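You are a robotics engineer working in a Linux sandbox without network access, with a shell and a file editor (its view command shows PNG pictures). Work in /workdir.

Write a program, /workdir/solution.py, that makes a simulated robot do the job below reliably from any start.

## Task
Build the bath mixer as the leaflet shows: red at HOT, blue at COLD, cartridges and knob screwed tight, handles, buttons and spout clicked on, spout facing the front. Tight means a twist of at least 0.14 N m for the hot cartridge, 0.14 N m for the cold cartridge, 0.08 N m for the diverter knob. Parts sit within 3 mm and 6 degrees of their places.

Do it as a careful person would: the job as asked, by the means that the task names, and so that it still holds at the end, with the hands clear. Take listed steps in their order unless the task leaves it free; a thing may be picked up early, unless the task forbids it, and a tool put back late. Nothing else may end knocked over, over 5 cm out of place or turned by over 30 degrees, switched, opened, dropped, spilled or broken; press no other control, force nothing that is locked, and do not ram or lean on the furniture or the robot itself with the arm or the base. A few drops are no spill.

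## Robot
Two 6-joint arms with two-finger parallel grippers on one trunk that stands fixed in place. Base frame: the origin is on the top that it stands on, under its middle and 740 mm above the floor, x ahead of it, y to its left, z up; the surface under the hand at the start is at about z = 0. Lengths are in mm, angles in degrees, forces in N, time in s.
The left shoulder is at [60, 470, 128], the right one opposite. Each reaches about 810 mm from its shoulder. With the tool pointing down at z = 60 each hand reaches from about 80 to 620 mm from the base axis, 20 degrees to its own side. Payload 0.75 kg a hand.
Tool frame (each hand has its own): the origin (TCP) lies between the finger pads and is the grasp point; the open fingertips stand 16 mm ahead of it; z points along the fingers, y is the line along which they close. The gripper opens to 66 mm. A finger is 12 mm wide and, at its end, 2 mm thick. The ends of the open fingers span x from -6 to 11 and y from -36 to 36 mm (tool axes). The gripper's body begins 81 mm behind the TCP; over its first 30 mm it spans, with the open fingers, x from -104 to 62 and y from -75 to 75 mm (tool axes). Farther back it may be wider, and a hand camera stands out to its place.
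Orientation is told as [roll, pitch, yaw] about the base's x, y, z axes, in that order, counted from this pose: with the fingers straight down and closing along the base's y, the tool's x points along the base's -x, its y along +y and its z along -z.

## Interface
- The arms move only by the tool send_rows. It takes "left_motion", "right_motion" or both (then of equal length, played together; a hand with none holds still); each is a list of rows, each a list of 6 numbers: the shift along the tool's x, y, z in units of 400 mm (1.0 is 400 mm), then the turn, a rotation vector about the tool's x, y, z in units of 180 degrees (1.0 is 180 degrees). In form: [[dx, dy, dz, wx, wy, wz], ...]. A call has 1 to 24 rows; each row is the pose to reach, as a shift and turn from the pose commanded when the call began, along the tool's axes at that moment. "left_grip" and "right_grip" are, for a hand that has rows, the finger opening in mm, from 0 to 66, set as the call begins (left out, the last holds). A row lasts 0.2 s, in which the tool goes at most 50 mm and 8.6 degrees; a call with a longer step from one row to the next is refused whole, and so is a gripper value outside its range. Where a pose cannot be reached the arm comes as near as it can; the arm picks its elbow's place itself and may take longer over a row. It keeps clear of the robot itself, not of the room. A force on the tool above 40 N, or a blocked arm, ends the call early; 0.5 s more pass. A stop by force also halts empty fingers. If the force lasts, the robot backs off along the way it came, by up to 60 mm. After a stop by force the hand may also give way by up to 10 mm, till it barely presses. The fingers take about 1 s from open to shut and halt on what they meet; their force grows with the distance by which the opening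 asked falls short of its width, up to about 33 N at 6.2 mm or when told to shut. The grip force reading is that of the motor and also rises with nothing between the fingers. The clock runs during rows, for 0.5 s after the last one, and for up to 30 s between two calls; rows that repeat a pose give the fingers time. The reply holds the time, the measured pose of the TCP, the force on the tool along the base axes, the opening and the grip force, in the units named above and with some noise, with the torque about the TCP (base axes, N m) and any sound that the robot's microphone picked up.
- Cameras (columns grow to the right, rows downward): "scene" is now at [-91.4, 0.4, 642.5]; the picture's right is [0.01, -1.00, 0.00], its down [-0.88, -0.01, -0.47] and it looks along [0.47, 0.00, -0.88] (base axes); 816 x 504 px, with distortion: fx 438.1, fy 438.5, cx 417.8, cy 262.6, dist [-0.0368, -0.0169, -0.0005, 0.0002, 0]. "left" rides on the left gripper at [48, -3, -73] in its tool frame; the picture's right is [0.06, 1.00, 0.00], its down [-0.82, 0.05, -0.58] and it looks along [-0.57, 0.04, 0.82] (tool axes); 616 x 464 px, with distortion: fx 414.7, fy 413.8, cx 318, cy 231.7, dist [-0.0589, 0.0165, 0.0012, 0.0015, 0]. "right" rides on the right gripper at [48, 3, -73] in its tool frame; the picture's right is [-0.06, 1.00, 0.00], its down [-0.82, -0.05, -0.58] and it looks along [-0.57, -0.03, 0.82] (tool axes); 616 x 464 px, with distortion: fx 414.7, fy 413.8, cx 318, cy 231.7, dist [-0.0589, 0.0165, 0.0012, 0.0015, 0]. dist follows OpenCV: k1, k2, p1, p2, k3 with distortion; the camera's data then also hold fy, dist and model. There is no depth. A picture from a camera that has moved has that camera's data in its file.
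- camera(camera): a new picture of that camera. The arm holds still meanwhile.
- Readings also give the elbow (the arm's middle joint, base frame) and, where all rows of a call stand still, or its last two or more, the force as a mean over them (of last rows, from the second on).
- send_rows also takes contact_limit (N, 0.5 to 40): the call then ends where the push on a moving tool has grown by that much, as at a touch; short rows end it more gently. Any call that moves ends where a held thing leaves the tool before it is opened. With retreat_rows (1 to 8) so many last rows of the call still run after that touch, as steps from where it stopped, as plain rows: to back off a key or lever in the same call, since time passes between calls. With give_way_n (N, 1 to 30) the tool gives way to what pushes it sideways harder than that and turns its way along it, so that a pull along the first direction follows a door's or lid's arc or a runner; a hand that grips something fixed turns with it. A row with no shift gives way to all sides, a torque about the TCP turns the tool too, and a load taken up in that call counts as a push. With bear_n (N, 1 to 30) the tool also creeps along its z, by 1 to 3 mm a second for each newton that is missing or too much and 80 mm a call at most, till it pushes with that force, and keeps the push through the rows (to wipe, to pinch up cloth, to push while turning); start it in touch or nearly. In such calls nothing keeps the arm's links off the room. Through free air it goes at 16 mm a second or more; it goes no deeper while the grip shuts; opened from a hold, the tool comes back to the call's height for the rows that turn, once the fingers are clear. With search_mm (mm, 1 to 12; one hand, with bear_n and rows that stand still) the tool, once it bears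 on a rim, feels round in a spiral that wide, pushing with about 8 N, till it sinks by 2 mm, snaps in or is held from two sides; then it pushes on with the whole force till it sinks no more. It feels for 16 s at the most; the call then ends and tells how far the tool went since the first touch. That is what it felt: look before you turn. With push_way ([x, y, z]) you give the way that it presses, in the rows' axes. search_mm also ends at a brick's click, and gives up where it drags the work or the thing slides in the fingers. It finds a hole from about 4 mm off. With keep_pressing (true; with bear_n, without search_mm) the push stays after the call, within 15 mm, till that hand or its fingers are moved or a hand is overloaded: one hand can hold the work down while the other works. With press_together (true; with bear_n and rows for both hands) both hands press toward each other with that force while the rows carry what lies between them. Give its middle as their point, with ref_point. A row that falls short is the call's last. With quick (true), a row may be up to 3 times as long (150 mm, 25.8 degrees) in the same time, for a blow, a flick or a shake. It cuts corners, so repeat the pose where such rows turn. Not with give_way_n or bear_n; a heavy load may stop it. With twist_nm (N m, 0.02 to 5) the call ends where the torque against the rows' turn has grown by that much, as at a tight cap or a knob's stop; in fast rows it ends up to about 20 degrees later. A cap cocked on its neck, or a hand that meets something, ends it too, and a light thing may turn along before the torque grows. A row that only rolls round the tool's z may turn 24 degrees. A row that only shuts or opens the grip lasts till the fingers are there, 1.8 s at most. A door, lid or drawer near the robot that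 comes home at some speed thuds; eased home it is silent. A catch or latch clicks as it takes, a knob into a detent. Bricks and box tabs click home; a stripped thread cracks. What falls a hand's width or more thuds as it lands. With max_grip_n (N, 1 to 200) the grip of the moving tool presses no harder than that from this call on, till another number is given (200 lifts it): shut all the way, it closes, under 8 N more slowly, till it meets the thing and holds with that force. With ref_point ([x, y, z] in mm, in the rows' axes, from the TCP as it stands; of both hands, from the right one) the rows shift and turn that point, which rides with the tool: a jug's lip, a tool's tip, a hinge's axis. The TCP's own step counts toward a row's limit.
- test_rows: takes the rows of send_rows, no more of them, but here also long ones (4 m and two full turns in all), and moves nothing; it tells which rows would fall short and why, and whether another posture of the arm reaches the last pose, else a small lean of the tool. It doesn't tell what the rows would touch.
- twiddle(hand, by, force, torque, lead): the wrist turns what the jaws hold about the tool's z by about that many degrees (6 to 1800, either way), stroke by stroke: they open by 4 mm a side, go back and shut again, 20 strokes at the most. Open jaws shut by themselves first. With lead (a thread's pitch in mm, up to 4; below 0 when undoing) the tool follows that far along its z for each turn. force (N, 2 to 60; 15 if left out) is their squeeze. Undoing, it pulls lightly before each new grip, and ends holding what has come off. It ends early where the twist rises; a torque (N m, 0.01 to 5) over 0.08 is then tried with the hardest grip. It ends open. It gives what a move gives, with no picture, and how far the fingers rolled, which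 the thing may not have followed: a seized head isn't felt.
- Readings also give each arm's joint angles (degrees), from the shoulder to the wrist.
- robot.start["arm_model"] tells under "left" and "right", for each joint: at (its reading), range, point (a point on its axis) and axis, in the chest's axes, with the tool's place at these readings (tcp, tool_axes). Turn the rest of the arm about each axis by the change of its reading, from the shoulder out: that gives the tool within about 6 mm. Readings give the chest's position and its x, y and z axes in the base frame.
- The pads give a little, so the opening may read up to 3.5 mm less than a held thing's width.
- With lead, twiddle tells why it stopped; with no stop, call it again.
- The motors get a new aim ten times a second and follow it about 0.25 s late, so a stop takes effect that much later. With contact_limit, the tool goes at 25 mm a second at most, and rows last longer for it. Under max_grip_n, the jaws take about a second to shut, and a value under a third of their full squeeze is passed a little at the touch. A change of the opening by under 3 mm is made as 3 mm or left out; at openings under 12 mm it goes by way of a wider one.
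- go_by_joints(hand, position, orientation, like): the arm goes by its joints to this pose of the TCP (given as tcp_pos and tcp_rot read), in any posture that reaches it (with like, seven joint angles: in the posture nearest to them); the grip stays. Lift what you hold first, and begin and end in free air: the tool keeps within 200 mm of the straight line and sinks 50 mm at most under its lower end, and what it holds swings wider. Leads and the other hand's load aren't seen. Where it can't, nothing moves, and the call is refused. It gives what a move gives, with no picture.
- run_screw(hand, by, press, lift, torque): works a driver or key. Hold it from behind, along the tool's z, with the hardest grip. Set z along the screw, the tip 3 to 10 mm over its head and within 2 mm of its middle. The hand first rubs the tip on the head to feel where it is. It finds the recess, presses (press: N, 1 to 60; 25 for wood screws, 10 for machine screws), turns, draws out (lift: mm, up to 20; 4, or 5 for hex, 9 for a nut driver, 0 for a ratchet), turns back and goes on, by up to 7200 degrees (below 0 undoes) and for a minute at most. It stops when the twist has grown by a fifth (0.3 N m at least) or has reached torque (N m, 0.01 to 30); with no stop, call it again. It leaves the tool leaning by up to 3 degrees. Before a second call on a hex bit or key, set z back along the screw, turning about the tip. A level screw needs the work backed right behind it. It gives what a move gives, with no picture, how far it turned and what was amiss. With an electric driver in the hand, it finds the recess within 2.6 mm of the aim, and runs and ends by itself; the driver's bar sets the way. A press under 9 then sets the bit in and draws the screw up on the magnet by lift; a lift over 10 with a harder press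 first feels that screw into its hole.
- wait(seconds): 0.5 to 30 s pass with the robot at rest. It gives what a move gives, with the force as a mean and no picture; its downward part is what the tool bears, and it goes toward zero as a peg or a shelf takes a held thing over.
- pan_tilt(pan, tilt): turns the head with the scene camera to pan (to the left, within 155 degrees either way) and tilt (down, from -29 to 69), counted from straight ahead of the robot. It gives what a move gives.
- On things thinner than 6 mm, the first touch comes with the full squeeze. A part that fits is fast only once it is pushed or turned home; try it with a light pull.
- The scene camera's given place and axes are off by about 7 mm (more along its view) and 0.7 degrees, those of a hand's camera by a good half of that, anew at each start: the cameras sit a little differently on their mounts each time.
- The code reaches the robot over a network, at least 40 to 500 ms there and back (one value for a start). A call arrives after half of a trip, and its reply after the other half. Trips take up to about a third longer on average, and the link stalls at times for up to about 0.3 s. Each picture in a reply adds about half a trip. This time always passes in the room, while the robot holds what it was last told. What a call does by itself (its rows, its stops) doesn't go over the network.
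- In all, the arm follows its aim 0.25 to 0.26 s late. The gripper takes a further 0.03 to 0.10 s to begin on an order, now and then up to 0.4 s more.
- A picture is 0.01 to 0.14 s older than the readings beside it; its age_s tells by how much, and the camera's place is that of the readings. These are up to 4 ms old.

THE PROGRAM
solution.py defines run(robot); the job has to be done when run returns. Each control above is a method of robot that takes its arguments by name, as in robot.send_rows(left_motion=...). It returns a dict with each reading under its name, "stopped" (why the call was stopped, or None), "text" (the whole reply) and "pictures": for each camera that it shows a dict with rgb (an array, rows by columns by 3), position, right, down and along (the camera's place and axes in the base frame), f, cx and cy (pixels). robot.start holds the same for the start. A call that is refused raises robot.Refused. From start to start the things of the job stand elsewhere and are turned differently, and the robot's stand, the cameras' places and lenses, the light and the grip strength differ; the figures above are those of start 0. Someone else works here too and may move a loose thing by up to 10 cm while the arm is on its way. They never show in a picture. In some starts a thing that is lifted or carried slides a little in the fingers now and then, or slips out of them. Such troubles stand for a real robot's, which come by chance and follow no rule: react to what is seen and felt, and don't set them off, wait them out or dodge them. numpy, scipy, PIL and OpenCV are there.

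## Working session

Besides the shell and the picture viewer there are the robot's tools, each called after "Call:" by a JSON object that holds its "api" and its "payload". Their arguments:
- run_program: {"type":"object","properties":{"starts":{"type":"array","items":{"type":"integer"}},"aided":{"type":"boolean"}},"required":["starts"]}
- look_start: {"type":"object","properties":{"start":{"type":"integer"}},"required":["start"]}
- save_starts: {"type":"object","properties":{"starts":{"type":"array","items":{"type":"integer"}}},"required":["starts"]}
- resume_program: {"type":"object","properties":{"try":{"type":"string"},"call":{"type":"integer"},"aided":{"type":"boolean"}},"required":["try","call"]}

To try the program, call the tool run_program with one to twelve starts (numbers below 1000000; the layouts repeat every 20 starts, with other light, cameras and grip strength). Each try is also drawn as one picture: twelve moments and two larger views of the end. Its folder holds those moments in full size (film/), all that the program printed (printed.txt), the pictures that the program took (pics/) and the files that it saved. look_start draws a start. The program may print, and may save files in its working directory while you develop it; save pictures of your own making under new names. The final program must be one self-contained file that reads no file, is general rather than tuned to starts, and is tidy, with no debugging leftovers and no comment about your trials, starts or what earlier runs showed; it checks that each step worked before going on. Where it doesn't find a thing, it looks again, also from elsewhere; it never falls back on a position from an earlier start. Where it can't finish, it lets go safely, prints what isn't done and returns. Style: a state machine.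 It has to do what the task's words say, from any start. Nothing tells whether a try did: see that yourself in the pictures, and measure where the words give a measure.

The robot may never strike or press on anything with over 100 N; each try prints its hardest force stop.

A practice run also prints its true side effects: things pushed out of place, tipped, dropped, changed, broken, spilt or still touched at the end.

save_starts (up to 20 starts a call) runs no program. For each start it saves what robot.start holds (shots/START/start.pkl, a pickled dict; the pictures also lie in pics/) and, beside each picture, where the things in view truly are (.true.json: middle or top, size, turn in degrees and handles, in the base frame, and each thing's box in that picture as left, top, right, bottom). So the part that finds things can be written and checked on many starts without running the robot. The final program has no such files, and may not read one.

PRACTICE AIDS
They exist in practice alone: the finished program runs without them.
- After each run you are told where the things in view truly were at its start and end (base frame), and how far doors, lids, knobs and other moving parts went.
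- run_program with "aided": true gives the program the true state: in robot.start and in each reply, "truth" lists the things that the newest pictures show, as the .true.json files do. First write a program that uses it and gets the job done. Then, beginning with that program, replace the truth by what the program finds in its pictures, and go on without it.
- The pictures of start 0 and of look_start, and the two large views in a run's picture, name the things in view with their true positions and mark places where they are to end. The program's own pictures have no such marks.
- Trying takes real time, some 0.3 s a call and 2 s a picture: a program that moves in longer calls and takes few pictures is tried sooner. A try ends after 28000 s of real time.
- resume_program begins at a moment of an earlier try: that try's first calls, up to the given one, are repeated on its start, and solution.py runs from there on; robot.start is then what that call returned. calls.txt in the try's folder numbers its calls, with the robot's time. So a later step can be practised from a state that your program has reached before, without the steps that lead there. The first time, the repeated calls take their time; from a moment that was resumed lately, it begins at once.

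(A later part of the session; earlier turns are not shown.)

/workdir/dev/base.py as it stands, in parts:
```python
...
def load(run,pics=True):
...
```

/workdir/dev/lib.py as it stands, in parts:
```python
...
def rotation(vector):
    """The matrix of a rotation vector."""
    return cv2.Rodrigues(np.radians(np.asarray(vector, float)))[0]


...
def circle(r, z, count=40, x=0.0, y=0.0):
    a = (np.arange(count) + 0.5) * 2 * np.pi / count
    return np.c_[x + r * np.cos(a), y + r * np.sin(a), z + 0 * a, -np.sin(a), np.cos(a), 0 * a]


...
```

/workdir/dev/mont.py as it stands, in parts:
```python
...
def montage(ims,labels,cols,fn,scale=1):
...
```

```bash
cd /workdir/dev/src; cat 30_body.py 35_parts.py
```

```text
# ---------------------------------------------------------------- the mixer body
# Its frame lies on the table under the middle of the plate, with x to the back and y to HOT.

PLATE = Box(Pose([0, 0, 11]), (72.5, 150, 11))
PORT_TOP = 78.0
PORTS = {"hot": (-12.5, 90.0), "hub": (-12.5, 0.0), "cold": (-12.5, -90.0)}
DIVERTER, DIVERTER_TOP, STUD_TOP = (42.5, 0.0), 69.0, 83.0
BODY_SOLIDS = [Rod.post(20.9, 22, PORT_TOP, *at) for at in PORTS.values()] + [
    Rod([-12.5, -90, 44], [-12.5, 90, 44], 13), Rod([-12.5, 0, 46], [42.5, 0, 46], 9),
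    Rod.post(12, 30, DIVERTER_TOP, *DIVERTER)]


def label_corners(side):
    return np.array([[-66.5, 68 * side, 22.2], [-48.5, 68 * side, 22.2],
                     [-48.5, 112.1 * side, 22.2], [-66.5, 112.1 * side, 22.2]])


def body_outline(eye):
    curves = [circle(12, DIVERTER_TOP, 24, *DIVERTER),
              flanks(Rod.post(2.9, 71, STUD_TOP - 1, *DIVERTER), eye, 4)]
    for name, at in PORTS.items():
        curves += [circle(20.8, PORT_TOP, 40, *at), circle(12, PORT_TOP, 24, *at)]
        if name != "hub":
            curves += [circle(27, 25.8, 40, *at), circle(21.15, 58, 48, *at), circle(21.15, 64, 48, *at),
                       polygon(label_corners(np.sign(at[1])), 7)]
    rounding = 3.3
    for out, along, far, long, count in ((X, Y, 72.5, 150, 28), (-X, Y, 72.5, 150, 28),
                                         (Y, X, 150, 72.5, 14), (-Y, X, 150, 72.5, 14)):
        if eye @ out < far - 10:
            middle = out * (far - rounding) + Z * (22 - rounding)
            edge = flanks(Rod(middle - along * long * 1.2, middle + along * long * 1.2, rounding), eye, count)
            curves.append(edge[edge[:, :3] @ out > far - rounding])
    bores = [circle(10.5, PORT_TOP - 1.5, 24, *at) for at in PORTS.values()]
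    return np.vstack([seen_past(np.vstack(curves), BODY_SOLIDS, eye)] + bores)


def fit_body(view, body, doubt, screens=()):
    """Fits the body in a hand's picture; doubt is by how many degrees the hand may be off."""
    along = view.pose.R[:, 2]
    spread = np.linspace(-doubt, doubt, 2 * int(doubt / 2) + 1) if doubt >= 2 else [0]
    guesses = [body.turned(rotation(spin * along), view.eye).shifted(3 * depth * along)
               for spin in spread for depth in spread]
    fits = [refine(view, body_outline, guess, 3 * doubt, doubt, screens, (7, 5, 3, 2), body, view.eye)
            for guess in search(view, body_outline, guesses, 10 + 14 * doubt, screens, 2.0, 2)]
    best = max(fits, key=lambda fit: fit.support, default=Fit(body))
    return refine(view, body_outline, best.pose, 10 * doubt, 3 * doubt, screens, (2,), body)


def find_body(view, screens=()):
    """Finds the body in the head's picture, from a red and a blue patch as far apart as its labels."""
    if not len(view.patches("red")) or not len(view.patches("blue")):
        return Fit(Pose())
    guesses = []
    for hot in view.on_level(view.patches("red"), 22):
        for cold in view.on_level(view.patches("blue"), 22):
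            if abs(norm(hot - cold) - 180) < 35:
                front = Pose.upright((hot + cold) / 2 * [1, 1, 0], heading(hot - cold) - 90)
                guesses += [(front @ Pose.upright([57.5, 0, 0], turn)) for turn in (-3, 0, 3)]
    plate = np.array([[x, y, 22] for x in (-35, 30, 60) for y in (-135, -45, 45, 135)])
    guesses = [guess for guess in guesses if np.sum(view.match("table", guess(plate))) < 5]
    fits = [refine(view, body_outline, guess, (30, 30, 7), (0.5, 0.5, 5), screens, (4, 3, 2, 1.5))
            for guess in search(view, body_outline, guesses, 16, screens, keep=3)]
    return max(fits, key=lambda fit: fit.support * fit.count, default=Fit(Pose()))
# ---------------------------------------------------------------- the loose parts
# A part's frame lies at the foot of its axis, with z up as it is mounted.

@dataclass(eq=False)
class Shape:
    """What a part looks like and how it is held."""
    name: str
    height: float
    radius: float
    solids: list
    edges: list                 # curves that are fixed on the part
    rounds: list                # rods, with their end radius, whose flanks show
    paints: list                # paints with the points that have them
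    period: float = 0.0         # turned by this angle it looks the same; 0 if it is round
    width: float = 0.0          # between the jaws
    tips: float = 0.0           # how high on it the fingertips are
    jaws: float = 0.0           # the tool's yaw on it, give or take the period

    def outline(self, eye):
        curves = self.edges + [flanks(rod, eye, max(3, int(rod.length / 4)), end_r) for rod, end_r in self.rounds]
        return seen_past(np.vstack(curves), self.solids, eye)

    def at(self, pose):
        return [solid.at(pose) for solid in self.solids]

    def yaws(self, step):
        return np.arange(0, self.period or 1, step)


def spokes(points):
    return [(Rod(a * [0.42, 0.42, 1], a, 3.6), 5.25) for a in points]


SEAT = Shape("valve seat", 12, 10, [Rod.post(9.65, 0, 12)],
             [circle(9.75, 12, 32), circle(9.75, 0.4, 32), circle(4.9, 12, 16)],
             [(Rod.post(9.75, 0, 12), None)],
             [("black", corners(8, 6.5, 12))], width=19.5, tips=6)
SHROUD = Shape("shroud", 28, 21, [Rod.post(20.4, 0, 28)],
               [circle(20.7, 28, 48), circle(5.1, 28, 20), circle(21, 0.5, 24), circle(21, 22.1, 24)],
               [(Rod.post(21, 0, 28), None)],
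               [("chrome", np.vstack([corners(8, 11, 28), corners(12, 17, 28)]))], width=42, tips=12)
COLLAR = Shape("collar", 11, 19.5, [Rod(a, a + 11 * Z, 4.2) for a in corners(20, 15, 0)],
               [circle(19.3, 10.5, 48), circle(19.5, 0.3, 32), circle(12.1, 11, 24), circle(10.6, 9.5, 24)], [],
               [("brass", corners(12, 15.5, 11))], width=39, tips=3)
KNOB = Shape("diverter knob", 29, 14, [Rod.post(13.1, 18, 29), Rod.post(7, 0, 18)],
             [polygon(corners(12, 13.75, 29), 3, 0.2), polygon(corners(12, 13.75, 18), 3, 0.2)], [],
             [("white", np.vstack([corners(4, 3, 29), corners(8, 9, 29)]))], 30, 27, 19, 15)
CARTRIDGES, HANDLES, BUTTONS = {}, {}, {}
for port, colour in (("hot", "red"), ("cold", "blue")):
    CARTRIDGES[port] = Shape(
        f"{port} cartridge", 58, 14, [Rod.post(11.9, 17, 31), Rod.post(3.9, 31, 57), Rod.post(13.1, 12, 17)],
        [polygon(corners(6, 13.85, 31, 30), 7), polygon(corners(6, 13.85, 17.1, 30), 4),
         circle(13.25, 12, 32), circle(2.8, 58, 8)]
        + [line(a, a + 14 * Z, 2, 0.3) for a in corners(6, 13.85, 17, 30)],
        [(Rod.post(4, 31, 56), None)],
        [("brass", corners(8, 8.5, 31)), (colour, corners(24, 13.3, 14))], 60, 24, 20, 30)
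    HANDLES[port] = Shape(
        f"{port} handle", 27, 29,
        [Rod.post(10.8, 0, 27)] + [Rod(rod.a, rod.b * [1.1, 1.1, 1], 3.6) for rod, _ in spokes(corners(4, 26, 19.6))],
        [circle(10.9, 27, 40), circle(5.5, 27, 20), circle(11.5, 1.3, 24), circle(11.5, 8, 24)],
        spokes(corners(4, 26, 19.6)),
        [("chrome", np.vstack([corners(4, r, 23.5) for r in (15, 19, 23)] + [corners(4, 8.3, 27, 45)])),
         (colour, corners(24, 11.5, 4.5))], 90, 22, 12, 45)
    BUTTONS[port] = Shape(
        f"{port} button", 17, 10.5, [Rod.post(10, 7, 16)],
        [circle(10.5, 15.5, 32), circle(9, 17, 16), circle(10.5, 7, 32)], [(Rod.post(10.5, 7, 15.5), None)],
        [(colour, np.vstack([corners(3, 2, 17), corners(6, 6, 17)]))], width=21, tips=9)


def fit_part(view, shape, guesses, reach, shift=6.0, turn=(0.7, 0.7, 8), screens=(), keep=2):
    """The best fit of a part near the guessed poses; reach is in mm."""
    pixels = np.clip(reach * view.scale(guesses[0].p), 4, 90)
    fits = [refine(view, shape.outline, guess, shift, turn, screens, (4, 3, 2))
            for guess in search(view, shape.outline, guesses, pixels, screens, keep=keep)]
    return max(fits, key=lambda fit: fit.support, default=Fit(guesses[0]))
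```

```bash
cd /workdir/dev/src; cat 40_arm.py
```

```text
# ---------------------------------------------------------------- an arm with its gripper and camera

# Corners of the finger on the tool's +y side, from the plane that it closes to: the near and far
# end of the tip, the tip's outer corner, and one point each up its outer and its far edge.
FINGER = np.array([[8.3, 0.07, 16], [-1.47, -0.13, 15.6], [8.3, 1.7, 16], [14.45, 15.2, -15], [-23.6, 6.05, -45]])
OPEN = 66.0
JOINT_LOW = np.array([-170, -95, 14, -100, 8, -170])
JOINT_HIGH = np.array([170, 66, 172, 100, 122, 170])


def fingers(gap):
    return [(FINGER + [0, gap / 2, 0]) * [1, side, 1] for side in (1, -1)]


def finger_outline(gap):
    curves = []
    for near, far, outer, outer_up, far_up in fingers(gap):
        curves += [line(near, far, 10, 0.12), line(near, outer, 2, 0.35),
                   line(outer, outer_up, 24, 0.04), line(far, far_up, 24, 0.04)]
    return np.vstack(curves)


class Chain:
    """The arm's kinematics; joints are heading, shoulder, elbow, forearm roll, wrist, tool roll."""

    def __init__(self, model, chest):
        points = np.array(model["point"], float)
        upper = points[3] - points[1]
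        self.shoulder = points[1] + np.round(chest)
        self.upper, self.fore = norm(upper), norm(points[5] - points[3])
        self.hand = norm(model["tcp"] - points[5])
        self.crook = angle_between(upper, Z) * np.sign(upper @ np.cross(model["axis"][1], Z)) - model["at"][1]

    def forward(self, q):
        plane = rotation(q[0] * Z)
        upper, fore = plane @ rotation((q[1] + self.crook) * Y), plane @ rotation((q[1] + q[2]) * Y)
        R = fore @ rotation(q[3] * Z) @ rotation(q[4] * Y) @ rotation(q[5] * Z)
        return Pose(self.shoulder + self.upper * upper[:, 2] + self.fore * fore[:, 2] + self.hand * R[:, 2], R)

    def span(self, pose):
        """How far the wrist is from the shoulder."""
        return norm(pose.p - self.hand * pose.R[:, 2] - self.shoulder)

    def inverse(self, pose):
        """The joints for a pose, with the elbow up; out of reach, those of the stretched arm."""
        wrist = pose.p - self.hand * pose.R[:, 2] - self.shoulder
        cosine = (wrist @ wrist - self.upper ** 2 - self.fore ** 2) / (2 * self.upper * self.fore)
        bend = np.arccos(np.clip(cosine, -1, 1))
        raised = np.arctan2(self.fore * np.sin(bend), self.upper + self.fore * np.cos(bend))
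        shoulder = angle_between(wrist, Z) - np.degrees(raised) - self.crook
        elbow = np.degrees(bend) + self.crook
        rest = (rotation(heading(wrist) * Z) @ rotation((shoulder + elbow) * Y)).T @ pose.R
        return np.array([heading(wrist), shoulder, elbow, heading(rest[:, 2]),
                         angle_between(rest[:, 2], Z), heading([-rest[2, 0], rest[2, 1]])])


# What may be wrong in an arm's readings, and by about how much: the zeros of the joints, the place
# and lean of the shoulder, the place and lean of the camera on the hand.
ERRORS = np.array([0.9, 0.3, 0.3, 2.5, 2.5, 3.0, 8, 8, 1.5, 0.3, 0.3, 0.4, 0.2, 0.7, 0.25, 0.25])
PLAY = np.array([0.07, 0.42, 0.36, 0.15, 0.15, 0.08])
LEVER = np.radians([450, 500, 380, 200, 200, 40])


class Arm:
    """One arm. Poses going in and out are true ones, as far as the calibration knows them."""

    def __init__(self, robot, side):
        self.robot, self.side = robot, side
        self.chain = Chain(robot.start["arm_model"][side], robot.start["chest position"])
        self.errors = np.zeros(len(ERRORS))
        self.sightings = []
        self.note(robot.start)
        self.aim = self.q.copy()
        self.sense = np.zeros(6)
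        self.fit_mount(View(robot.start["pictures"][side]))

    def note(self, reply):
        self.reply = reply
        roll, pitch, yaw = reply[self.side + "_tcp_rot"]
        axes = rotation(yaw * Z) @ rotation(pitch * Y) @ rotation(roll * X) @ DOWN
        self.q = self.chain.inverse(Pose(reply[self.side + "_tcp_pos"], axes))
        self.gap = reply[self.side + "_finger_gap"]

    # ---- the camera and the calibration

    def fit_mount(self, view):
        """Finds the camera's place on the hand from the fingers in its picture."""
        view.pose = self.chain.forward(self.q).inv() @ view.pose
        guesses = nearer_and_farther(view, [Pose()], range(-11, 12, 2))
        tips = finger_outline(self.gap)
        guess = search(view, lambda eye: tips[tips[:, 2] > 0], guesses, 34)[0]
        fit = refine(view, lambda eye: tips, guess, (3, 3, 4), 0.25, reaches=(6, 3, 2), prior=Pose(),
                     pivot=view.eye)
        self.mount = fit.pose.inv() @ view.pose
        return fit

    def look(self):
        view = View(self.robot.camera(camera=self.side)["pictures"][self.side])
        self.place_view(view)
        return view

    def place_view(self, view):
        view.pose = self.mount
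        covered = np.zeros((view.height, view.width), np.uint8)
        share = np.linspace(0, 1, 12)[:, None]
        for side, (near, far, outer, outer_up, far_up) in zip((1, -1), fingers(self.gap)):
            edge = view.project(np.vstack([far_up + (far - far_up) * share, near,
                                           outer + (outer_up - outer) * share * 1.25]))
            beyond = view.width / 2 + side * view.width
            edge = np.vstack([edge, [beyond, edge[-1, 1]], [beyond, 2 * view.height],
                              [edge[0, 0], 2 * view.height]])
            cv2.fillPoly(covered, [np.round(edge).astype(np.int32)], 1)
        view.clear = cv2.dilate(covered, np.ones((9, 9), np.uint8)) == 0
        view.pose = self.tool @ self.camera(self.errors)

    def base(self, errors):
        return Pose(errors[6:9]).turned(rotation([*errors[9:11], 0]), self.chain.shoulder)

    def actual(self, q, errors=None):
        errors = self.errors if errors is None else errors
        return self.base(errors) @ self.chain.forward(q + errors[:6])

    def camera(self, errors):
        """The camera's pose on the tool."""
        return Pose(errors[11:14], rotation([*errors[14:16], 0])) @ self.mount

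    def joints(self, pose):
        """The readings that the joints give when the tool truly is at the pose."""
        return self.chain.inverse(self.base(self.errors).inv() @ pose) - self.errors[:6]

    @property
    def tool(self):
        return self.actual(self.q)

    def calibrate(self, fit, known):
        """Learns from a thing at a known pose, just fitted about its origin in a picture."""
        firmness = np.linalg.inv(np.linalg.inv(fit.information + 1e-6 * np.eye(6))
                                 + np.diag(np.repeat([0.5, 0.12], 3) ** 2))
        in_camera = (self.tool @ self.camera(self.errors)).inv() @ fit.pose
        self.sightings.append((self.q, in_camera, known, np.linalg.cholesky(firmness).T))

        def misses(scaled):
            out = [scaled]
            for q, seen, there, weight in self.sightings:
                pose = self.actual(q, scaled * ERRORS) @ self.camera(scaled * ERRORS) @ seen
                miss = weight @ np.r_[pose.p - there.p, rotation_vector(pose.R @ there.R.T)]
                out.append(miss / (1 + miss @ miss / 25) ** 0.25)
            return np.concatenate(out)

        self.errors = least_squares(misses, self.errors / ERRORS, max_nfev=8).x * ERRORS

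    # ---- moving

    def reaches(self, pose):
        q = self.joints(pose)
        return bool(np.all((q > JOINT_LOW) & (q < JOINT_HIGH)))

    def send(self, aims, grip=None, **options):
        """Commands the joints of aims, one row each."""
        start = self.chain.forward(self.aim).inv()
        steps = [start @ self.chain.forward(q) for q in aims]
        options[self.side + "_motion"] = [np.r_[step.p / 400, rotation_vector(step.R) / 180].tolist()
                                          for step in steps]
        if grip is not None:
            options[self.side + "_grip"] = float(np.clip(grip, 0, OPEN))
        self.note(self.robot.send_rows(**options))
        self.aim = aims[-1]
        if self.reply["stopped"]:
            self.rebase()
        return not self.reply["stopped"]

    def rebase(self):
        """After a call that ends where it likes, the command is about where the arm is."""
        self.aim, self.sense = self.q.copy(), np.zeros(6)

    def follow(self, path, pace=40.0, **options):
        """Runs the joints along a path, leading each by its play; pace is the longest step."""
        centre = self.aim - self.q - self.sense * PLAY
        aims, last, before = [], self.q, self.aim
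        for q in path:
            self.sense = np.where(np.abs(q - last) * LEVER > 0.15, np.sign(q - last), self.sense)
            aim = q + centre + self.sense * PLAY
            step = self.chain.forward(last).inv() @ self.chain.forward(q)
            jump = self.chain.forward(before).inv() @ self.chain.forward(aim)
            rows = int(max(norm(step.p) / pace, norm(jump.p) / 44, norm(rotation_vector(jump.R)) / 7.5)) + 1
            aims += list(np.linspace(before, aim, rows + 1)[1:])
            last, before = q, aim
        return all(self.send(aims[k:k + 24], **options) for k in range(0, len(aims), 24))

    def straight(self, pose, spacing=30.0):
        """The path of the joints on a straight line to the pose."""
        start = self.tool
        count = int(max(norm(pose.p - start.p) / spacing, norm(rotation_vector(pose.R @ start.R.T)) / 7)) + 1
        return [self.joints(start.toward(pose, share)) for share in np.arange(1, count + 1) / count]

    def move(self, pose, pace=30.0, **options):
        return self.follow(self.straight(pose, min(pace, 30.0)), pace + 0.1, **options)

    def settle(self, pose, within=0.5, tries=6):
        """Moves to the pose and corrects till the tool is that near it, sideways."""
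        for _ in range(tries):
            miss = self.tool.inv() @ pose
            if norm(miss.p[:2]) < within and abs(miss.p[2]) < 1 + within and norm(rotation_vector(miss.R)) < 1:
                return True
            if not self.move(pose):
                return False
        return norm(self.tool.p - pose.p) < 1.5 + 2 * within

    def grip(self, opening, **options):
        return self.send([self.aim], opening, **options)
```

```bash
cd /workdir/dev; cat base.py dv.py harness.py harness2.py t14.py sel.py mont.py
```

```text
import numpy as np, pickle, time, cv2
from scipy.spatial.transform import Rotation as Rot
R0=np.diag([-1.,1,-1])
def rot(rpy): return Rot.from_euler('xyz',rpy,degrees=True).as_matrix()@R0
def rpy_of(R): return Rot.from_matrix(R@R0).as_euler('xyz',degrees=True)
def rv(w): return Rot.from_rotvec(np.asarray(w,float),degrees=True).as_matrix()
def rvec(R): return Rot.from_matrix(R).as_rotvec(degrees=True)
class Log:
    """robot proxy that logs every call"""
    def __init__(s,robot):
        s.r=robot; s.start=robot.start; s.Refused=robot.Refused; s.f=open('log.pkl','wb'); s.tag=None; s.n=0
        s.put('start',{},robot.start)
    def put(s,name,kw,r):
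        r=dict(r)
        if r.get('pictures'):
            r['pictures']={c:{**p,'rgb':cv2.imencode('.png',p['rgb'])[1].tobytes()} for c,p in r['pictures'].items()}
        pickle.dump((name,kw,r,s.tag),s.f); s.f.flush()
    def __getattr__(s,name):
        def f(**kw):
            r=getattr(s.r,name)(**kw); s.n+=1; s.put(name,kw,r); return r
        return f
def load(run,pics=True):
    out=[]
    with open(run+'/log.pkl','rb') as f:
        while True:
            try: e=pickle.load(f)
            except EOFError: break
            if pics:
                for p in (e[2].get('pictures') or {}).values(): p['rgb']=cv2.imdecode(np.frombuffer(p['rgb'],np.uint8),1)
            out.append(e)
    return out
class Simple:
    def __init__(s,robot):
        s.r=Log(robot); st=s.last=robot.start
        s.cmd={h:(np.array(st[h+'_tcp_pos']),R0.copy()) for h in('left','right')}
    def move(s,h,p,R,grip=None,step=30,hold=0,say=True,**extra):
        p0,Ra=s.cmd[h]; Rb=rot(R) if np.ndim(R)==1 else R
        d=Ra.T@(np.array(p)-p0); w=rvec(Ra.T@Rb)
        n=int(max(1,np.linalg.norm(d)/step+1,np.linalg.norm(w)/8+1))
        if n+hold>24:
            s.move(h,(p0+np.array(p))/2,Ra@rv(w/2),grip,step,0,False); return s.move(h,p,Rb,grip,step,hold,say,**extra)
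        rows=[[float(v) for v in np.r_[d*(i+1)/n/400,w*(i+1)/n/180]] for i in range(n)]
        rows+=[rows[-1]]*hold
        kw={h+'_motion':rows,**extra}
        if grip is not None: kw[h+'_grip']=grip
        s.r.tag=dict(h=h,p=np.array(p,float),R=Rb)
        r=s.last=s.r.send_rows(**kw)
        s.cmd[h]=(np.array(p,float),Rb)
        if say: print(h[0],np.round(p,1),'err',np.round(np.array(r[h+'_tcp_pos'])-p,1),np.round(rvec(rot(r[h+'_tcp_rot'])@Rb.T),1),'F',r[h+'_wrist_force'],r[h+'_moment'],r['stopped'] or '',r['time_s'])
        return r
class Kin:
    """PoE kinematics from arm_model; q has 6 entries (dummy joint dropped), degrees"""
    IDX=[0,1,3,4,5,6]
    def __init__(s,start,h):
        m=start['arm_model'][h]; c=np.array(start['chest position']); s.c=c=np.array([0,0,128.])
        s.at=np.array(m['at'])[s.IDX]; s.pt=np.array(m['point'])[s.IDX]+c
        s.ax=np.array(m['axis'])[s.IDX]; s.ax/=np.linalg.norm(s.ax,axis=1)[:,None]
        s.rng=np.array(m['range'])[s.IDX]
        s.p=np.array(m['tcp'])+c; s.R=Rot.from_matrix(np.array(m['tool_axes']).T).as_matrix()
    def fk(s,q,jac=False):
        R=np.eye(3); t=np.zeros(3); A=[];P=[]
        for a,p,d in zip(s.ax,s.pt,q-s.at):
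            A.append(R@a); P.append(R@p+t)
            Q=rv(a*d); t=t+R@(p-Q@p); R=R@Q
        p=R@s.p+t
        if jac:
            A=np.array(A);P=np.array(P)
            return p,R@s.R,np.vstack([np.cross(A,p-P).T*np.pi/180,A.T]),P
        return p,R@s.R
    def ik(s,p,R,q):
        q=np.array(q,float)
        for _ in range(30):
            a,B,J,_=s.fk(q,True); e=np.r_[p-a,rvec(R@B.T)]
            if np.abs(e).max()<1e-4: break
            q+=np.clip(np.linalg.solve(J.T@J+1e-4*np.eye(6),J.T@e),-15,15)
        return q
def qof(r,h): return np.array(r[h+'_joint angles'])[Kin.IDX]
def pose_of(r,h): return np.array(r[h+'_tcp_pos']),rot(r[h+'_tcp_rot'])
np.set_printoptions(suppress=True,linewidth=200,precision=2)
from lib import *
import pickle, json, time
from base import load
from mont import montage
np.set_printoptions(suppress=True,linewidth=200,precision=2)
class Fake:
    def __init__(s,st): s.start=st
def replay(run):
    """yields (index, arm, view, tag, truth) with the arm's state at each hand picture"""
    L=load(run); st=L[0][2]; arms={h:Arm(Fake(st),h) for h in('left','right')}
    for i,(n,kw,r,tag) in enumerate(L):
        if 'left_tcp_pos' in r:
            for a in arms.values(): a.note(r)
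        if n=='camera' and kw['camera']!='scene':
            a=arms[kw['camera']]; v=View(r['pictures'][a.side]); a.place_view(v)
            yield i,a,v,tag or {},r.get('truth')
def draw(v,curve,col=(0,255,0),z=1,im=None):
    if im is None: im=cv2.resize(v.rgb,None,fx=z,fy=z,interpolation=cv2.INTER_CUBIC)
    uv=v.project(curve[:,:3]); uv=uv[v.shows(uv,0)]
    for p in (uv+.5)*z-.5: cv2.circle(im,(int(p[0]*16),int(p[1]*16)),12,col,-1,cv2.LINE_AA,4)
    return im
def truth_of(i):
    return json.load(open(f'/workdir/shots/{i}/pics/000_scene.true.json'))
def run_truth(run):
    out={}
    for n,kw,r,tag in load(run,False):
        for t in r.get('truth') or []:
            if not any(o['name']==t['name'] and norm(np.subtract(o['centre'],t['centre']))<15 for o in out.values()): out[len(out)]=t
    return list(out.values())
def true_body(run):
    p=find_body(View([r for n,kw,r,t in load(run) if 'scene' in (r.get('pictures') or {})][-1 if 0 else 0]['pictures']['scene'])).pose.p
    return Pose([round((p[0]-20)/50)*50+20,round(p[1]/50)*50,0])
def things(i):
    return json.load(open(f'/workdir/shots/{i}/pics/000_scene.true.json'))['things']
def scene(i):
    return View(pickle.load(open(f'/workdir/shots/{i}/start.pkl','rb'))['pictures']['scene'])
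def ortho(v,origin,ex,ey,x0,x1,y0,y1,s=9,gamma=.8):
    xs=np.arange(x0*s,x1*s)/s; ys=np.arange(y1*s,y0*s,-1)/s
    P=origin+xs[None,:,None]*ex+ys[:,None,None]*ey
    im=cv2.remap(((v.rgb/255.)**gamma*255).astype(np.uint8),v.project(P).astype(np.float32),None,cv2.INTER_CUBIC)
    step=5 if s>5 else 10
    for x in range(x0,x1):
        for y in range(y0,y1):
            if x%step==0 and y%step==0: cv2.drawMarker(im,(int((x-x0)*s),int((y1-y)*s)),(0,0,255) if x%(2*step) or y%(2*step) else (255,0,255),cv2.MARKER_CROSS,5)
            if x==x0 and y%(2*step)==0: cv2.putText(im,str(y),(0,int((y1-y)*s)+4),0,.4,(0,0,0))
            if y==y0 and x%(2*step)==0: cv2.putText(im,str(x),(int((x-x0)*s)-6,im.shape[0]-2),0,.4,(0,0,0))
    return im
import sys
sys.path.insert(0,'/workdir/dev')
from base import Log
np.set_printoptions(suppress=True,linewidth=200,precision=2)
def down(p,yaw,lean=np.zeros(3)): return Pose(p,rotation(lean)@rotation(yaw*Z)@DOWN)
def transit(a,pose,z=None):
    t=a.tool; z=z or 200
    path=[]
    up=Pose([*t.p[:2],max(z,t.p[2])],t.R); over=Pose([*pose.p[:2],max(z,pose.p[2])],pose.R)
    while not a.reaches(up) and up.p[2]>t.p[2]: up=up.shifted(unit((a.chain.shoulder-up.p)*[1,1,0])*5)
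    while not a.reaches(over) and over.p[2]>pose.p[2]: over=over.shifted(unit((a.chain.shoulder-over.p)*[1,1,0])*5)
    q0,q1=a.joints(up),a.joints(over)
    path=a.straight(up)+list(np.linspace(q0,q1,int(max(np.abs(q1-q0)*[1.6,1.6,1.3,1,1,1])/6)+2)[1:])
    n=int(norm(over.p-pose.p)/30)+1
    path+=[a.joints(over.toward(pose,(k+1)/n)) for k in range(n)]
    return a.follow(path)
def park(a):
    s=1 if a.side=='left' else -1
    transit(a,down(a.chain.shoulder*[1,1,0]+[110,s*190,230],s*60),240)

def grid_body(pic):
    p=find_body(View(pic)).pose.p
    return Pose([round((p[0]-20)/50)*50+20,round(p[1]/50)*50,0])
exec(open('/workdir/dev/harness.py').read())
def say(a,label=''):
    r=a.reply; h=a.side
    extra=[l for l in r['text'].split('\n') if not l.startswith(('left_','right_','time_s','chest','head'))]
    print(' ',label,'t',r['time_s'],a.tool.p.round(1),'lag',(a.actual(a.aim).p-a.tool.p).round(1),'gap',a.gap,r[h+'_gripper_force'],'F',r[h+'_wrist_force'],'Mz',r[h+'_moment'][2],r['stopped'] or '',' '.join(l for l in extra if 'allow a turn' not in l))
def natural(a,p,shape=None,yaw=0):
    n=heading(p-a.chain.shoulder)
    return n+wrap(yaw+shape.jaws-n,shape.period) if shape and shape.period else n
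def snap(robot,a,name):
    robot.tag=dict(name=name); v=a.look(); robot.tag=None; return v
def calib(robot,a,body):
    S=a.chain.shoulder; d=unit((body.p-S)*[1,1,0]); y=heading(d); r=min(norm((body.p-S)[:2])-70,460)
    for k,(rr,z,dy) in enumerate(((r,180,0),(r-130,150,15))):
        transit(a,down(S*[1,1,0]+d*rr+z*Z,y+dy),180); f=fit_body(snap(robot,a,'body'),body,5 if k==0 else 2); a.calibrate(f,body)
def pick(robot,a,shape,pose,x=0.,force=200):
    for k,above in enumerate((60,10)):
        yaw=natural(a,pose.p,shape,pose.yaw); g=down(pose.p+Z*(shape.tips+16),yaw); g=g@Pose([-x,0,0])
        h=g.shifted(Z*(shape.height-shape.tips+above))
        if k==0: a.grip(min(66,shape.width+22)); transit(a,h,150)
        else: a.move(h)
        v=snap(robot,a,shape.name)
        f=fit_part(v,shape,nearer_and_farther(v,[pose@Pose.upright([0,0,0],y) for y in (shape.yaws(7.5) if k==0 else [0])],(-4,0,4)),15 if k==0 else 4)
        print(' fit',shape.name,(f.pose.p-pose.p).round(1),round(f.pose.yaw),round(f.support,2)); pose=Pose.upright(f.pose.p,f.pose.yaw)
    g=down(pose.p+Z*(shape.tips+16),natural(a,pose.p,shape,pose.yaw))@Pose([-x,0,0])
    a.move(g.shifted(3*Z),15); a.settle(g,0.8,3); say(a,'at')
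    a.grip(0,max_grip_n=force); a.send([a.aim]*3); say(a,'shut')
    held=a.tool.inv()@pose; held.p[1]=0
    a.move(a.tool.shifted(40*Z),15); say(a,'lifted')
    return inhand(robot,a,shape,held)[0]
def inhand(robot,a,shape,held):
    v=snap(robot,a,'held '+shape.name); f=fit_part(v,shape,nearer_and_farther(v,[a.tool@held],(-3,0,3)),7,4,3)
    h=a.tool.inv()@f.pose; print(' held',h.p.round(1),'was',held.p.round(1),rotation_vector(h.R@held.R.T).round(1),round(f.support,2),f.count)
    return h,v
def over(robot,a,shape,held,body,at,z,yaw=None):
    p=body([*at,z]); y=natural(a,p)
    py=(down(p,y)@held).yaw
    if yaw is not None: py+=wrap(yaw-py,shape.period)
    goal=lambda b,dz:Pose.upright(b([*at,z+dz]),py)@held.inv()
    transit(a,goal(body,10),180)
    held,v=inhand(robot,a,shape,held)
    f=fit_body(v,body,1,shape.at(a.tool@held)); b=refine(v,body_outline,f.pose,3,.3,shape.at(a.tool@held),(2,),body)
    print(' body',(b.pose([*at,z])-p).round(1),round(b.support,2),b.count)
    b=Pose.upright(b.pose([*at,z])-[*at,z]); a.settle(goal(b,4),.6); say(a,'over'); print(' miss',((a.tool@held).p-b([*at,z])).round(1))
    return lambda dz:goal(b,dz),held
def truth(robot,name):
    print(' TRUTH',[(t['centre'],t['tilt'],t['yaw']) for t in robot.camera(camera='scene')['truth'] if t['name']==name])

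import pickle
def checkpoint(robot,name,arms,**more):
    pickle.dump(({h:{k:v for k,v in a.__dict__.items() if k!='robot'} for h,a in arms.items()},more),open(name+'.ck','wb')); print('checkpoint',name,robot.n)
def restore(robot,path):
    d,more=pickle.load(open('/workdir/runs/'+path+'.ck','rb')); arms={}
    for h in d: arms[h]=a=Arm.__new__(Arm); a.__dict__.update(d[h]); a.robot=robot
    return arms,more
def tp(T,n,k=0): t=[t for t in T if t['name']==n][k]; return Pose.upright([*t['centre'][:2],t['foot_top_z'][0]],t['yaw'])
def roll(a,by,step=20,**o):
    n=int(abs(by)/step)+1; return a.send(list(np.linspace(a.aim,a.aim+[0,0,0,0,0,by],n+1)[1:]),**o)
def screw(robot,a,period,grip,opening,name,twist=.12):
    for k in range(8):
        by=150-a.aim[5]; z0=a.tool.p[2]
        goal=a.joints(a.actual(a.aim).shifted(-by/180*Z)); goal[5]=150
        n=int(by/15)+1
        ok=a.send(list(np.linspace(a.aim,goal,n+1)[1:]),twist_nm=twist); say(a,f'roll {a.aim[5]:.1f} {a.q[5]:.1f}')
        truth(robot,name)
        if not ok: break
        a.grip(opening); roll(a,-300,23); a.grip(0); say(a,'regrip')
    for k in range(5):
        roll(a,3); say(a,f'roll {a.aim[5]:.1f} {a.q[5]:.1f}')
    truth(robot,name)
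    roll(a,-3); a.grip(opening+4); a.move(a.tool.shifted(45*Z))
def descend(a,goal,levels,pace=3):
    for dz in levels:
        q=a.joints(goal(dz)); off=descend.off if dz!=levels[0] else None
        if off is None:
            a.move(goal(dz),pace); descend.off=a.aim-q
        else: a.send(list(np.linspace(a.aim,q+off,3)[1:]))
        say(a,f'dz {dz} miss {(a.tool.p-goal(dz).p).round(1)}')
from dv import *
import shapes0
V=pickle.load(open('v016.pkl','rb'))
def tube(points,tangents,r,eye):
    to=eye-points; to-=tangents*(to*tangents).sum(1)[:,None]; d=np.linalg.norm(to,axis=1)[:,None]; to/=d
    near=np.minimum(r[:,None]/d,.99); side=np.cross(tangents,to)*np.sqrt(1-near**2)
    return np.vstack([np.c_[points+r[:,None]*(near*to+s*side),tangents] for s in(1,-1)])
def spout(P,eye):
    L,H,A,B=P['L'],P['H'],P['A'],P['B']
    a=np.radians(np.linspace(10,80,6)); c,s=np.cos(a),np.sin(a)
    parts=[(line([0,0,36],[0,0,H-A],10),P['r1']),(np.c_[-A+A*c,0*a,H-A+A*s,-s,0*a,c],P['r1']),(line([-A,0,H],[-L+B,0,H],12),P['r2']),
           (np.c_[-L+B-B*s,0*a,H-B+B*c,-c,0*a,-s],P['r3']),(line([-L,0,H-B],[-L,0,69],4),P['r3'])]
    C=np.vstack([p for p,r in parts]); r=np.concatenate([[r]*len(p) for p,r in parts])
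    cur=np.vstack([tube(C[:,:3],C[:,3:],r,eye),circle(P['rf'],P['z0'],32),circle(P['rg'],P['z1'],32),circle(P['r1'],P['z2'],24),circle(P['r3'],P['zo'],24,-L)])
    S=[Rod.post(10.3,30,80),Rod([0,0,80],[-18,0,97],9),Rod([-20,0,98],[-75,0,98],10),Rod.post(10.3,69,90,-88),Rod.post(14.3,22,27)]
    return seen_past(cur,S,eye)
def block(P,eye):
    x,y,z=P['x'],P['y'],P['z']; S=[Box(Pose([0,0,12]),(64,34,12)),Rod.post(8.5,26,73,-48)]
    top=np.array([[x,y,z],[-x,y,z],[-x,-y,z],[x,-y,z]])
    return seen_past(np.vstack([polygon(top,14),polygon(top*[1,1,0],10),flanks(Rod.post(P['r'],30,70,P['px']),eye,8),circle(P['r'],z,16,P['px'])]),S+[s.at(Pose([40,0,5])) for s in(Rod.post(11,30,100),Rod([0,0,98],[-88,0,98],12),Rod.post(11,69,100,-88))],eye)
Bp=Pose.upright([354,-319,0],-8); Sp=Bp@Pose([40,0,5])
for fn,P,p0,fx in((block,dict(x=65,y=35,z=26,r=9,px=-48),Bp,('x','y')),(spout,dict(L=88,H=98,A=22,B=14,r1=11.3,r2=10.7,r3=11,rf=15,z0=22,rg=14,z1=28,z2=31,zo=68),Sp,())):
    items=[]
    for v in V:
        f=refine(v,lambda e:fn(P,e),search(v,lambda e:fn(P,e),[p0],14)[0],3,1,reaches=(5,3),prior=p0); items.append((v,f.pose)); print((f.pose.p-p0.p).round(1),round(f.pose.yaw,1),round(f.support,2),f.count)
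    out=shapes0.adjust(fn,P,items,fx,None,.5); print(P)
    ims=[draw(v,outline_at(v,lambda e:fn(P,e),refine(v,lambda e:fn(P,e),p,3,1,reaches=(3,2),prior=p0).pose),(255,0,255),2)[:520,300:1000] for v,p in items]
    for v,p in items: f=refine(v,lambda e:fn(P,e),p,3,1,reaches=(3,2),prior=p0); print('  ',(f.pose.p-p0.p).round(1),round(f.pose.yaw,1),round(f.support,2))
montage([ims[k] for k in(1,2,3,4,6,7)],range(6),3,'/workdir/pics/a.png')
from mont import *
P=pics(sys.argv[1]); ks=[int(k) for k in sys.argv[2].split(',')]
crop=[int(v) for v in sys.argv[5].split(',')] if len(sys.argv)>5 else [0,0,2000,2000]
g=float(sys.argv[6]) if len(sys.argv)>6 else 1
montage([((P[k][1]['rgb'][crop[1]:crop[3],crop[0]:crop[2]]/255.)**g*255).astype(np.uint8) for k in ks],[f"{k}/{P[k][0]} {(P[k][2] or {}).get('name','')}" for k in ks],int(sys.argv[3]),'/workdir/pics/a.png',float(sys.argv[4]))
from base import *
import sys
def pics(run):
    out=[]
    for i,(n,kw,r,tag) in enumerate(load(run)):
        if n=='camera':
            out.append((i,r['pictures'][kw['camera']],tag,kw['camera']))
    return out
def montage(ims,labels,cols,fn,scale=1):
    o=[]
    for im,l in zip(ims,labels):
        im=cv2.resize(im,None,fx=scale,fy=scale,interpolation=cv2.INTER_AREA if scale<1 else cv2.INTER_CUBIC) if scale!=1 else im.copy()
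        cv2.putText(im,str(l),(4,16),0,0.5,(255,255,0),1); o.append(im)
    H=max(i.shape[0] for i in o);W=max(i.shape[1] for i in o)
    o=[np.pad(i,((0,H-i.shape[0]),(0,W-i.shape[1]),(0,0))) for i in o]
    while len(o)%cols: o.append(0*o[0])
    cv2.imwrite(fn,np.vstack([np.hstack(o[k:k+cols]) for k in range(0,len(o),cols)])[...,::-1])
if __name__=='__main__':
    P=pics(sys.argv[1]); a,b=int(sys.argv[2]),int(sys.argv[3]); P=P[a:b]
    montage([p[1]['rgb'] for p in P],[f"{a+k}/{p[0]} {(p[2] or {}).get('name','')}" for k,p in enumerate(P)],int(sys.argv[4]),'/workdir/pics/a.png',float(sys.argv[5]))
```

View /workdir/start0/pics/000_scene.png

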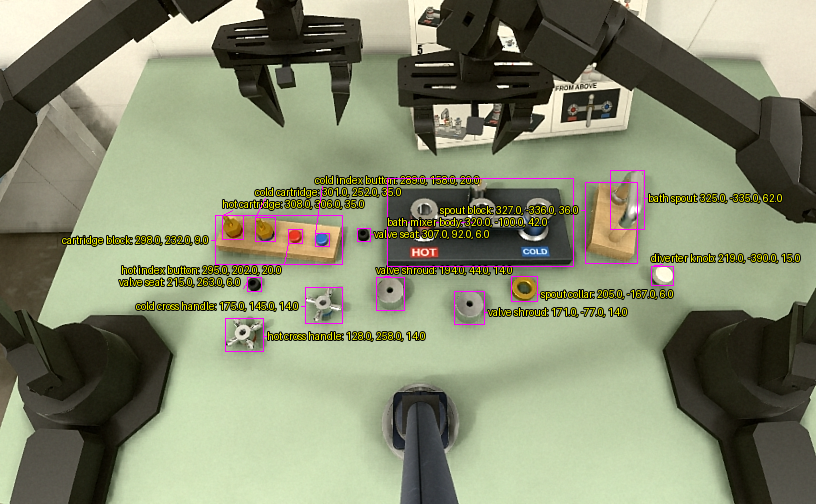

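```bash
cd /workdir; ls runs shots | head -80; python3 - <<'E'
import json
d=json.load(open('/workdir/shots/0/pics/000_scene.true.json'))
for t in (d if isinstance(d,list) else d.get('things',d)): print(t)
E
```

```text
runs:
002_start1
003_start3
004_start3
005_start3
006_start0
006_start6
007_start11
007_start12
007_start5
008_start11
008_start12
008_start5
009_start5
010_start5
011_start5
012_start5
013_start5
014_start13
015_start13
016_start13
017_start13
018_start13

shots:
0
1
10
11
12
13
14
15
16
17
18
19
2
3
4
5
6
7
8
9
{'name': 'valve seat', 'centre': [215.0, 263.0, 6.0], 'size': [20.0, 19.0, 12.0], 'yaw': 162.0, 'tilt': 0, 'foot_top_z': [0.0, 12.0], 'box': [247, 277, 261, 291]}
{'name': 'valve shroud', 'centre': [194.0, 44.0, 14.0], 'size': [42.0, 42.0, 28.0], 'yaw': 112.0, 'tilt': 0, 'foot_top_z': [0.0, 28.0], 'box': [376, 277, 404, 310]}
{'name': 'valve seat', 'centre': [307.0, 92.0, 6.0], 'size': [20.0, 19.0, 12.0], 'yaw': -126.0, 'tilt': 0, 'foot_top_z': [0.0, 12.0], 'box': [357, 228, 370, 241]}
{'name': 'valve shroud', 'centre': [171.0, -77.0, 14.0], 'size': [42.0, 42.0, 28.0], 'yaw': 25.0, 'tilt': 0, 'foot_top_z': [0.0, 28.0], 'box': [454, 291, 484, 324]}
{'name': 'spout collar', 'centre': [205.0, -167.0, 6.0], 'size': [39.0, 39.0, 11.0], 'yaw': 15.0, 'tilt': 0, 'foot_top_z': [0.0, 11.0], 'box': [511, 276, 537, 301]}
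{'name': 'hot cartridge', 'centre': [308.0, 306.0, 35.0], 'size': [27.0, 28.0, 58.0], 'yaw': -97.0, 'tilt': 0, 'foot_top_z': [6.0, 64.0], 'box': [222, 215, 243, 239]}
{'name': 'hot cross handle', 'centre': [128.0, 258.0, 14.0], 'size': [58.0, 58.0, 27.0], 'yaw': -54.0, 'tilt': 0, 'foot_top_z': [0.0, 27.0], 'box': [225, 318, 263, 351]}
{'name': 'hot index button', 'centre': [295.0, 202.0, 20.0], 'size': [21.0, 21.0, 17.0], 'yaw': -97.0, 'tilt': 0, 'foot_top_z': [11.0, 28.0], 'box': [288, 229, 302, 243]}
{'name': 'cold cartridge', 'centre': [301.0, 252.0, 35.0], 'size': [27.0, 28.0, 58.0], 'yaw': -97.0, 'tilt': 0, 'foot_top_z': [6.0, 64.0], 'box': [255, 217, 275, 241]}
{'name': 'cold cross handle', 'centre': [175.0, 145.0, 14.0], 'size': [58.0, 58.0, 27.0], 'yaw': -108.0, 'tilt': 0, 'foot_top_z': [0.0, 27.0], 'box': [305, 287, 342, 323]}
{'name': 'cold index button', 'centre': [289.0, 158.0, 20.0], 'size': [21.0, 21.0, 17.0], 'yaw': -97.0, 'tilt': 0, 'foot_top_z': [11.0, 28.0], 'box': [315, 233, 329, 246]}
{'name': 'bath spout', 'centre': [325.0, -335.0, 62.0], 'size': [30.0, 114.0, 113.0], 'yaw': -108.0, 'tilt': 0, 'foot_top_z': [5.0, 118.0], 'box': [610, 170, 644, 229]}
{'name': 'diverter knob', 'centre': [219.0, -390.0, 15.0], 'size': [28.0, 28.0, 29.0], 'yaw': -146.0, 'tilt': 0, 'foot_top_z': [0.0, 29.0], 'box': [651, 266, 673, 285]}
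{'name': 'bath mixer body', 'centre': [320.0, -100.0, 42.0], 'size': [300.0, 145.0, 83.0], 'yaw': -90.0, 'tilt': 0, 'foot_top_z': [0.0, 83.0], 'box': [387, 178, 573, 266]}
{'name': 'cartridge block', 'centre': [298.0, 232.0, 9.0], 'size': [200.0, 60.0, 18.0], 'yaw': -97.0, 'tilt': 0, 'foot_top_z': [0.0, 18.0], 'box': [215, 215, 342, 264]}
{'name': 'spout block', 'centre': [327.0, -336.0, 36.0], 'size': [70.0, 130.0, 72.0], 'yaw': -108.0, 'tilt': 0, 'foot_top_z': [0.0, 73.0], 'box': [585, 182, 637, 263]}
```

```bash
cd /workdir/dev; cat > lay.py <<'E'
from dv import *
ims=[]
for i in range(20):
    s=.42; im=np.full((int(720*s),int(1150*s),3),235,np.uint8)
    P=lambda x,y:(int((575-y)*s),int((700-x)*s))
    for sy in(1,-1):
        cv2.circle(im,P(60,470*sy),int(110*s),(60,60,60),-1); cv2.circle(im,P(60,470*sy),int(570*s),(200,120,120),1)
    cv2.circle(im,P(0,0),int(55*s),(60,60,60),-1)
    seen={}
    for c in('scene','left','right'):
        for t in json.load(open(f'/workdir/shots/{i}/pics/000_{c}.true.json'))['things']: seen[(t['name'],tuple(t['centre']))]=t
    for t in sorted(seen.values(),key=lambda t:-t['size'][0]*t['size'][1]):
        n=t['name']; x,y,z=t['centre']; a,b,_=t['size']
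        col=(200,0,0) if 'hot' in n else (0,0,220) if 'cold' in n else (0,0,0) if 'seat' in n else (200,150,0) if 'collar' in n else (0,160,0) if 'knob' in n else (0,170,170) if n=='bath spout' else (130,130,130)
        if a>60 or b>60:
            R=rotation(t['yaw']*Z)[:2,:2]; C=np.array([[a,b],[-a,b],[-a,-b],[a,-b]])/2@R.T+[x,y]
            cv2.polylines(im,[np.array([P(*c) for c in C])],True,col,1+(n=='bath spout'))
        else: cv2.circle(im,P(x,y),int(a/2*s),col,-1 if 'handle' not in n else 2)
    ims.append(im); print(i,len(seen),[n for n in set(t['name'] for t in seen.values()) if 'leaf' in n],[(t['centre'],t['size'],t['yaw'],t['tilt']) for t in seen.values() if 'leaf' in t['name']])
montage(ims,range(20),4,'/workdir/pics/a.png')
E
python3 lay.py
```

```text
0 16 [] []
1 16 [] []
2 16 [] []
3 16 ['mixer leaflet'] [([545.0, -91.0, 133.0], [420.0, 193.0, 265.0], -84.0, 0)]
4 16 [] []
5 16 [] []
6 16 ['mixer leaflet'] [([554.0, 23.0, 133.0], [420.0, 193.0, 265.0], -89.0, 0)]
7 16 [] []
8 16 [] []
9 16 ['mixer leaflet'] [([682.0, -8.0, 133.0], [420.0, 193.0, 265.0], -87.0, 0)]
10 15 [] []
11 16 [] []
12 16 [] []
13 16 ['mixer leaflet'] [([560.0, -154.0, 133.0], [420.0, 193.0, 265.0], -86.0, 0)]
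14 16 [] []
15 16 [] []
16 16 [] []
17 16 ['mixer leaflet'] [([604.0, 62.0, 133.0], [420.0, 193.0, 265.0], -94.0, 0)]
18 16 [] []
19 15 [] []
```

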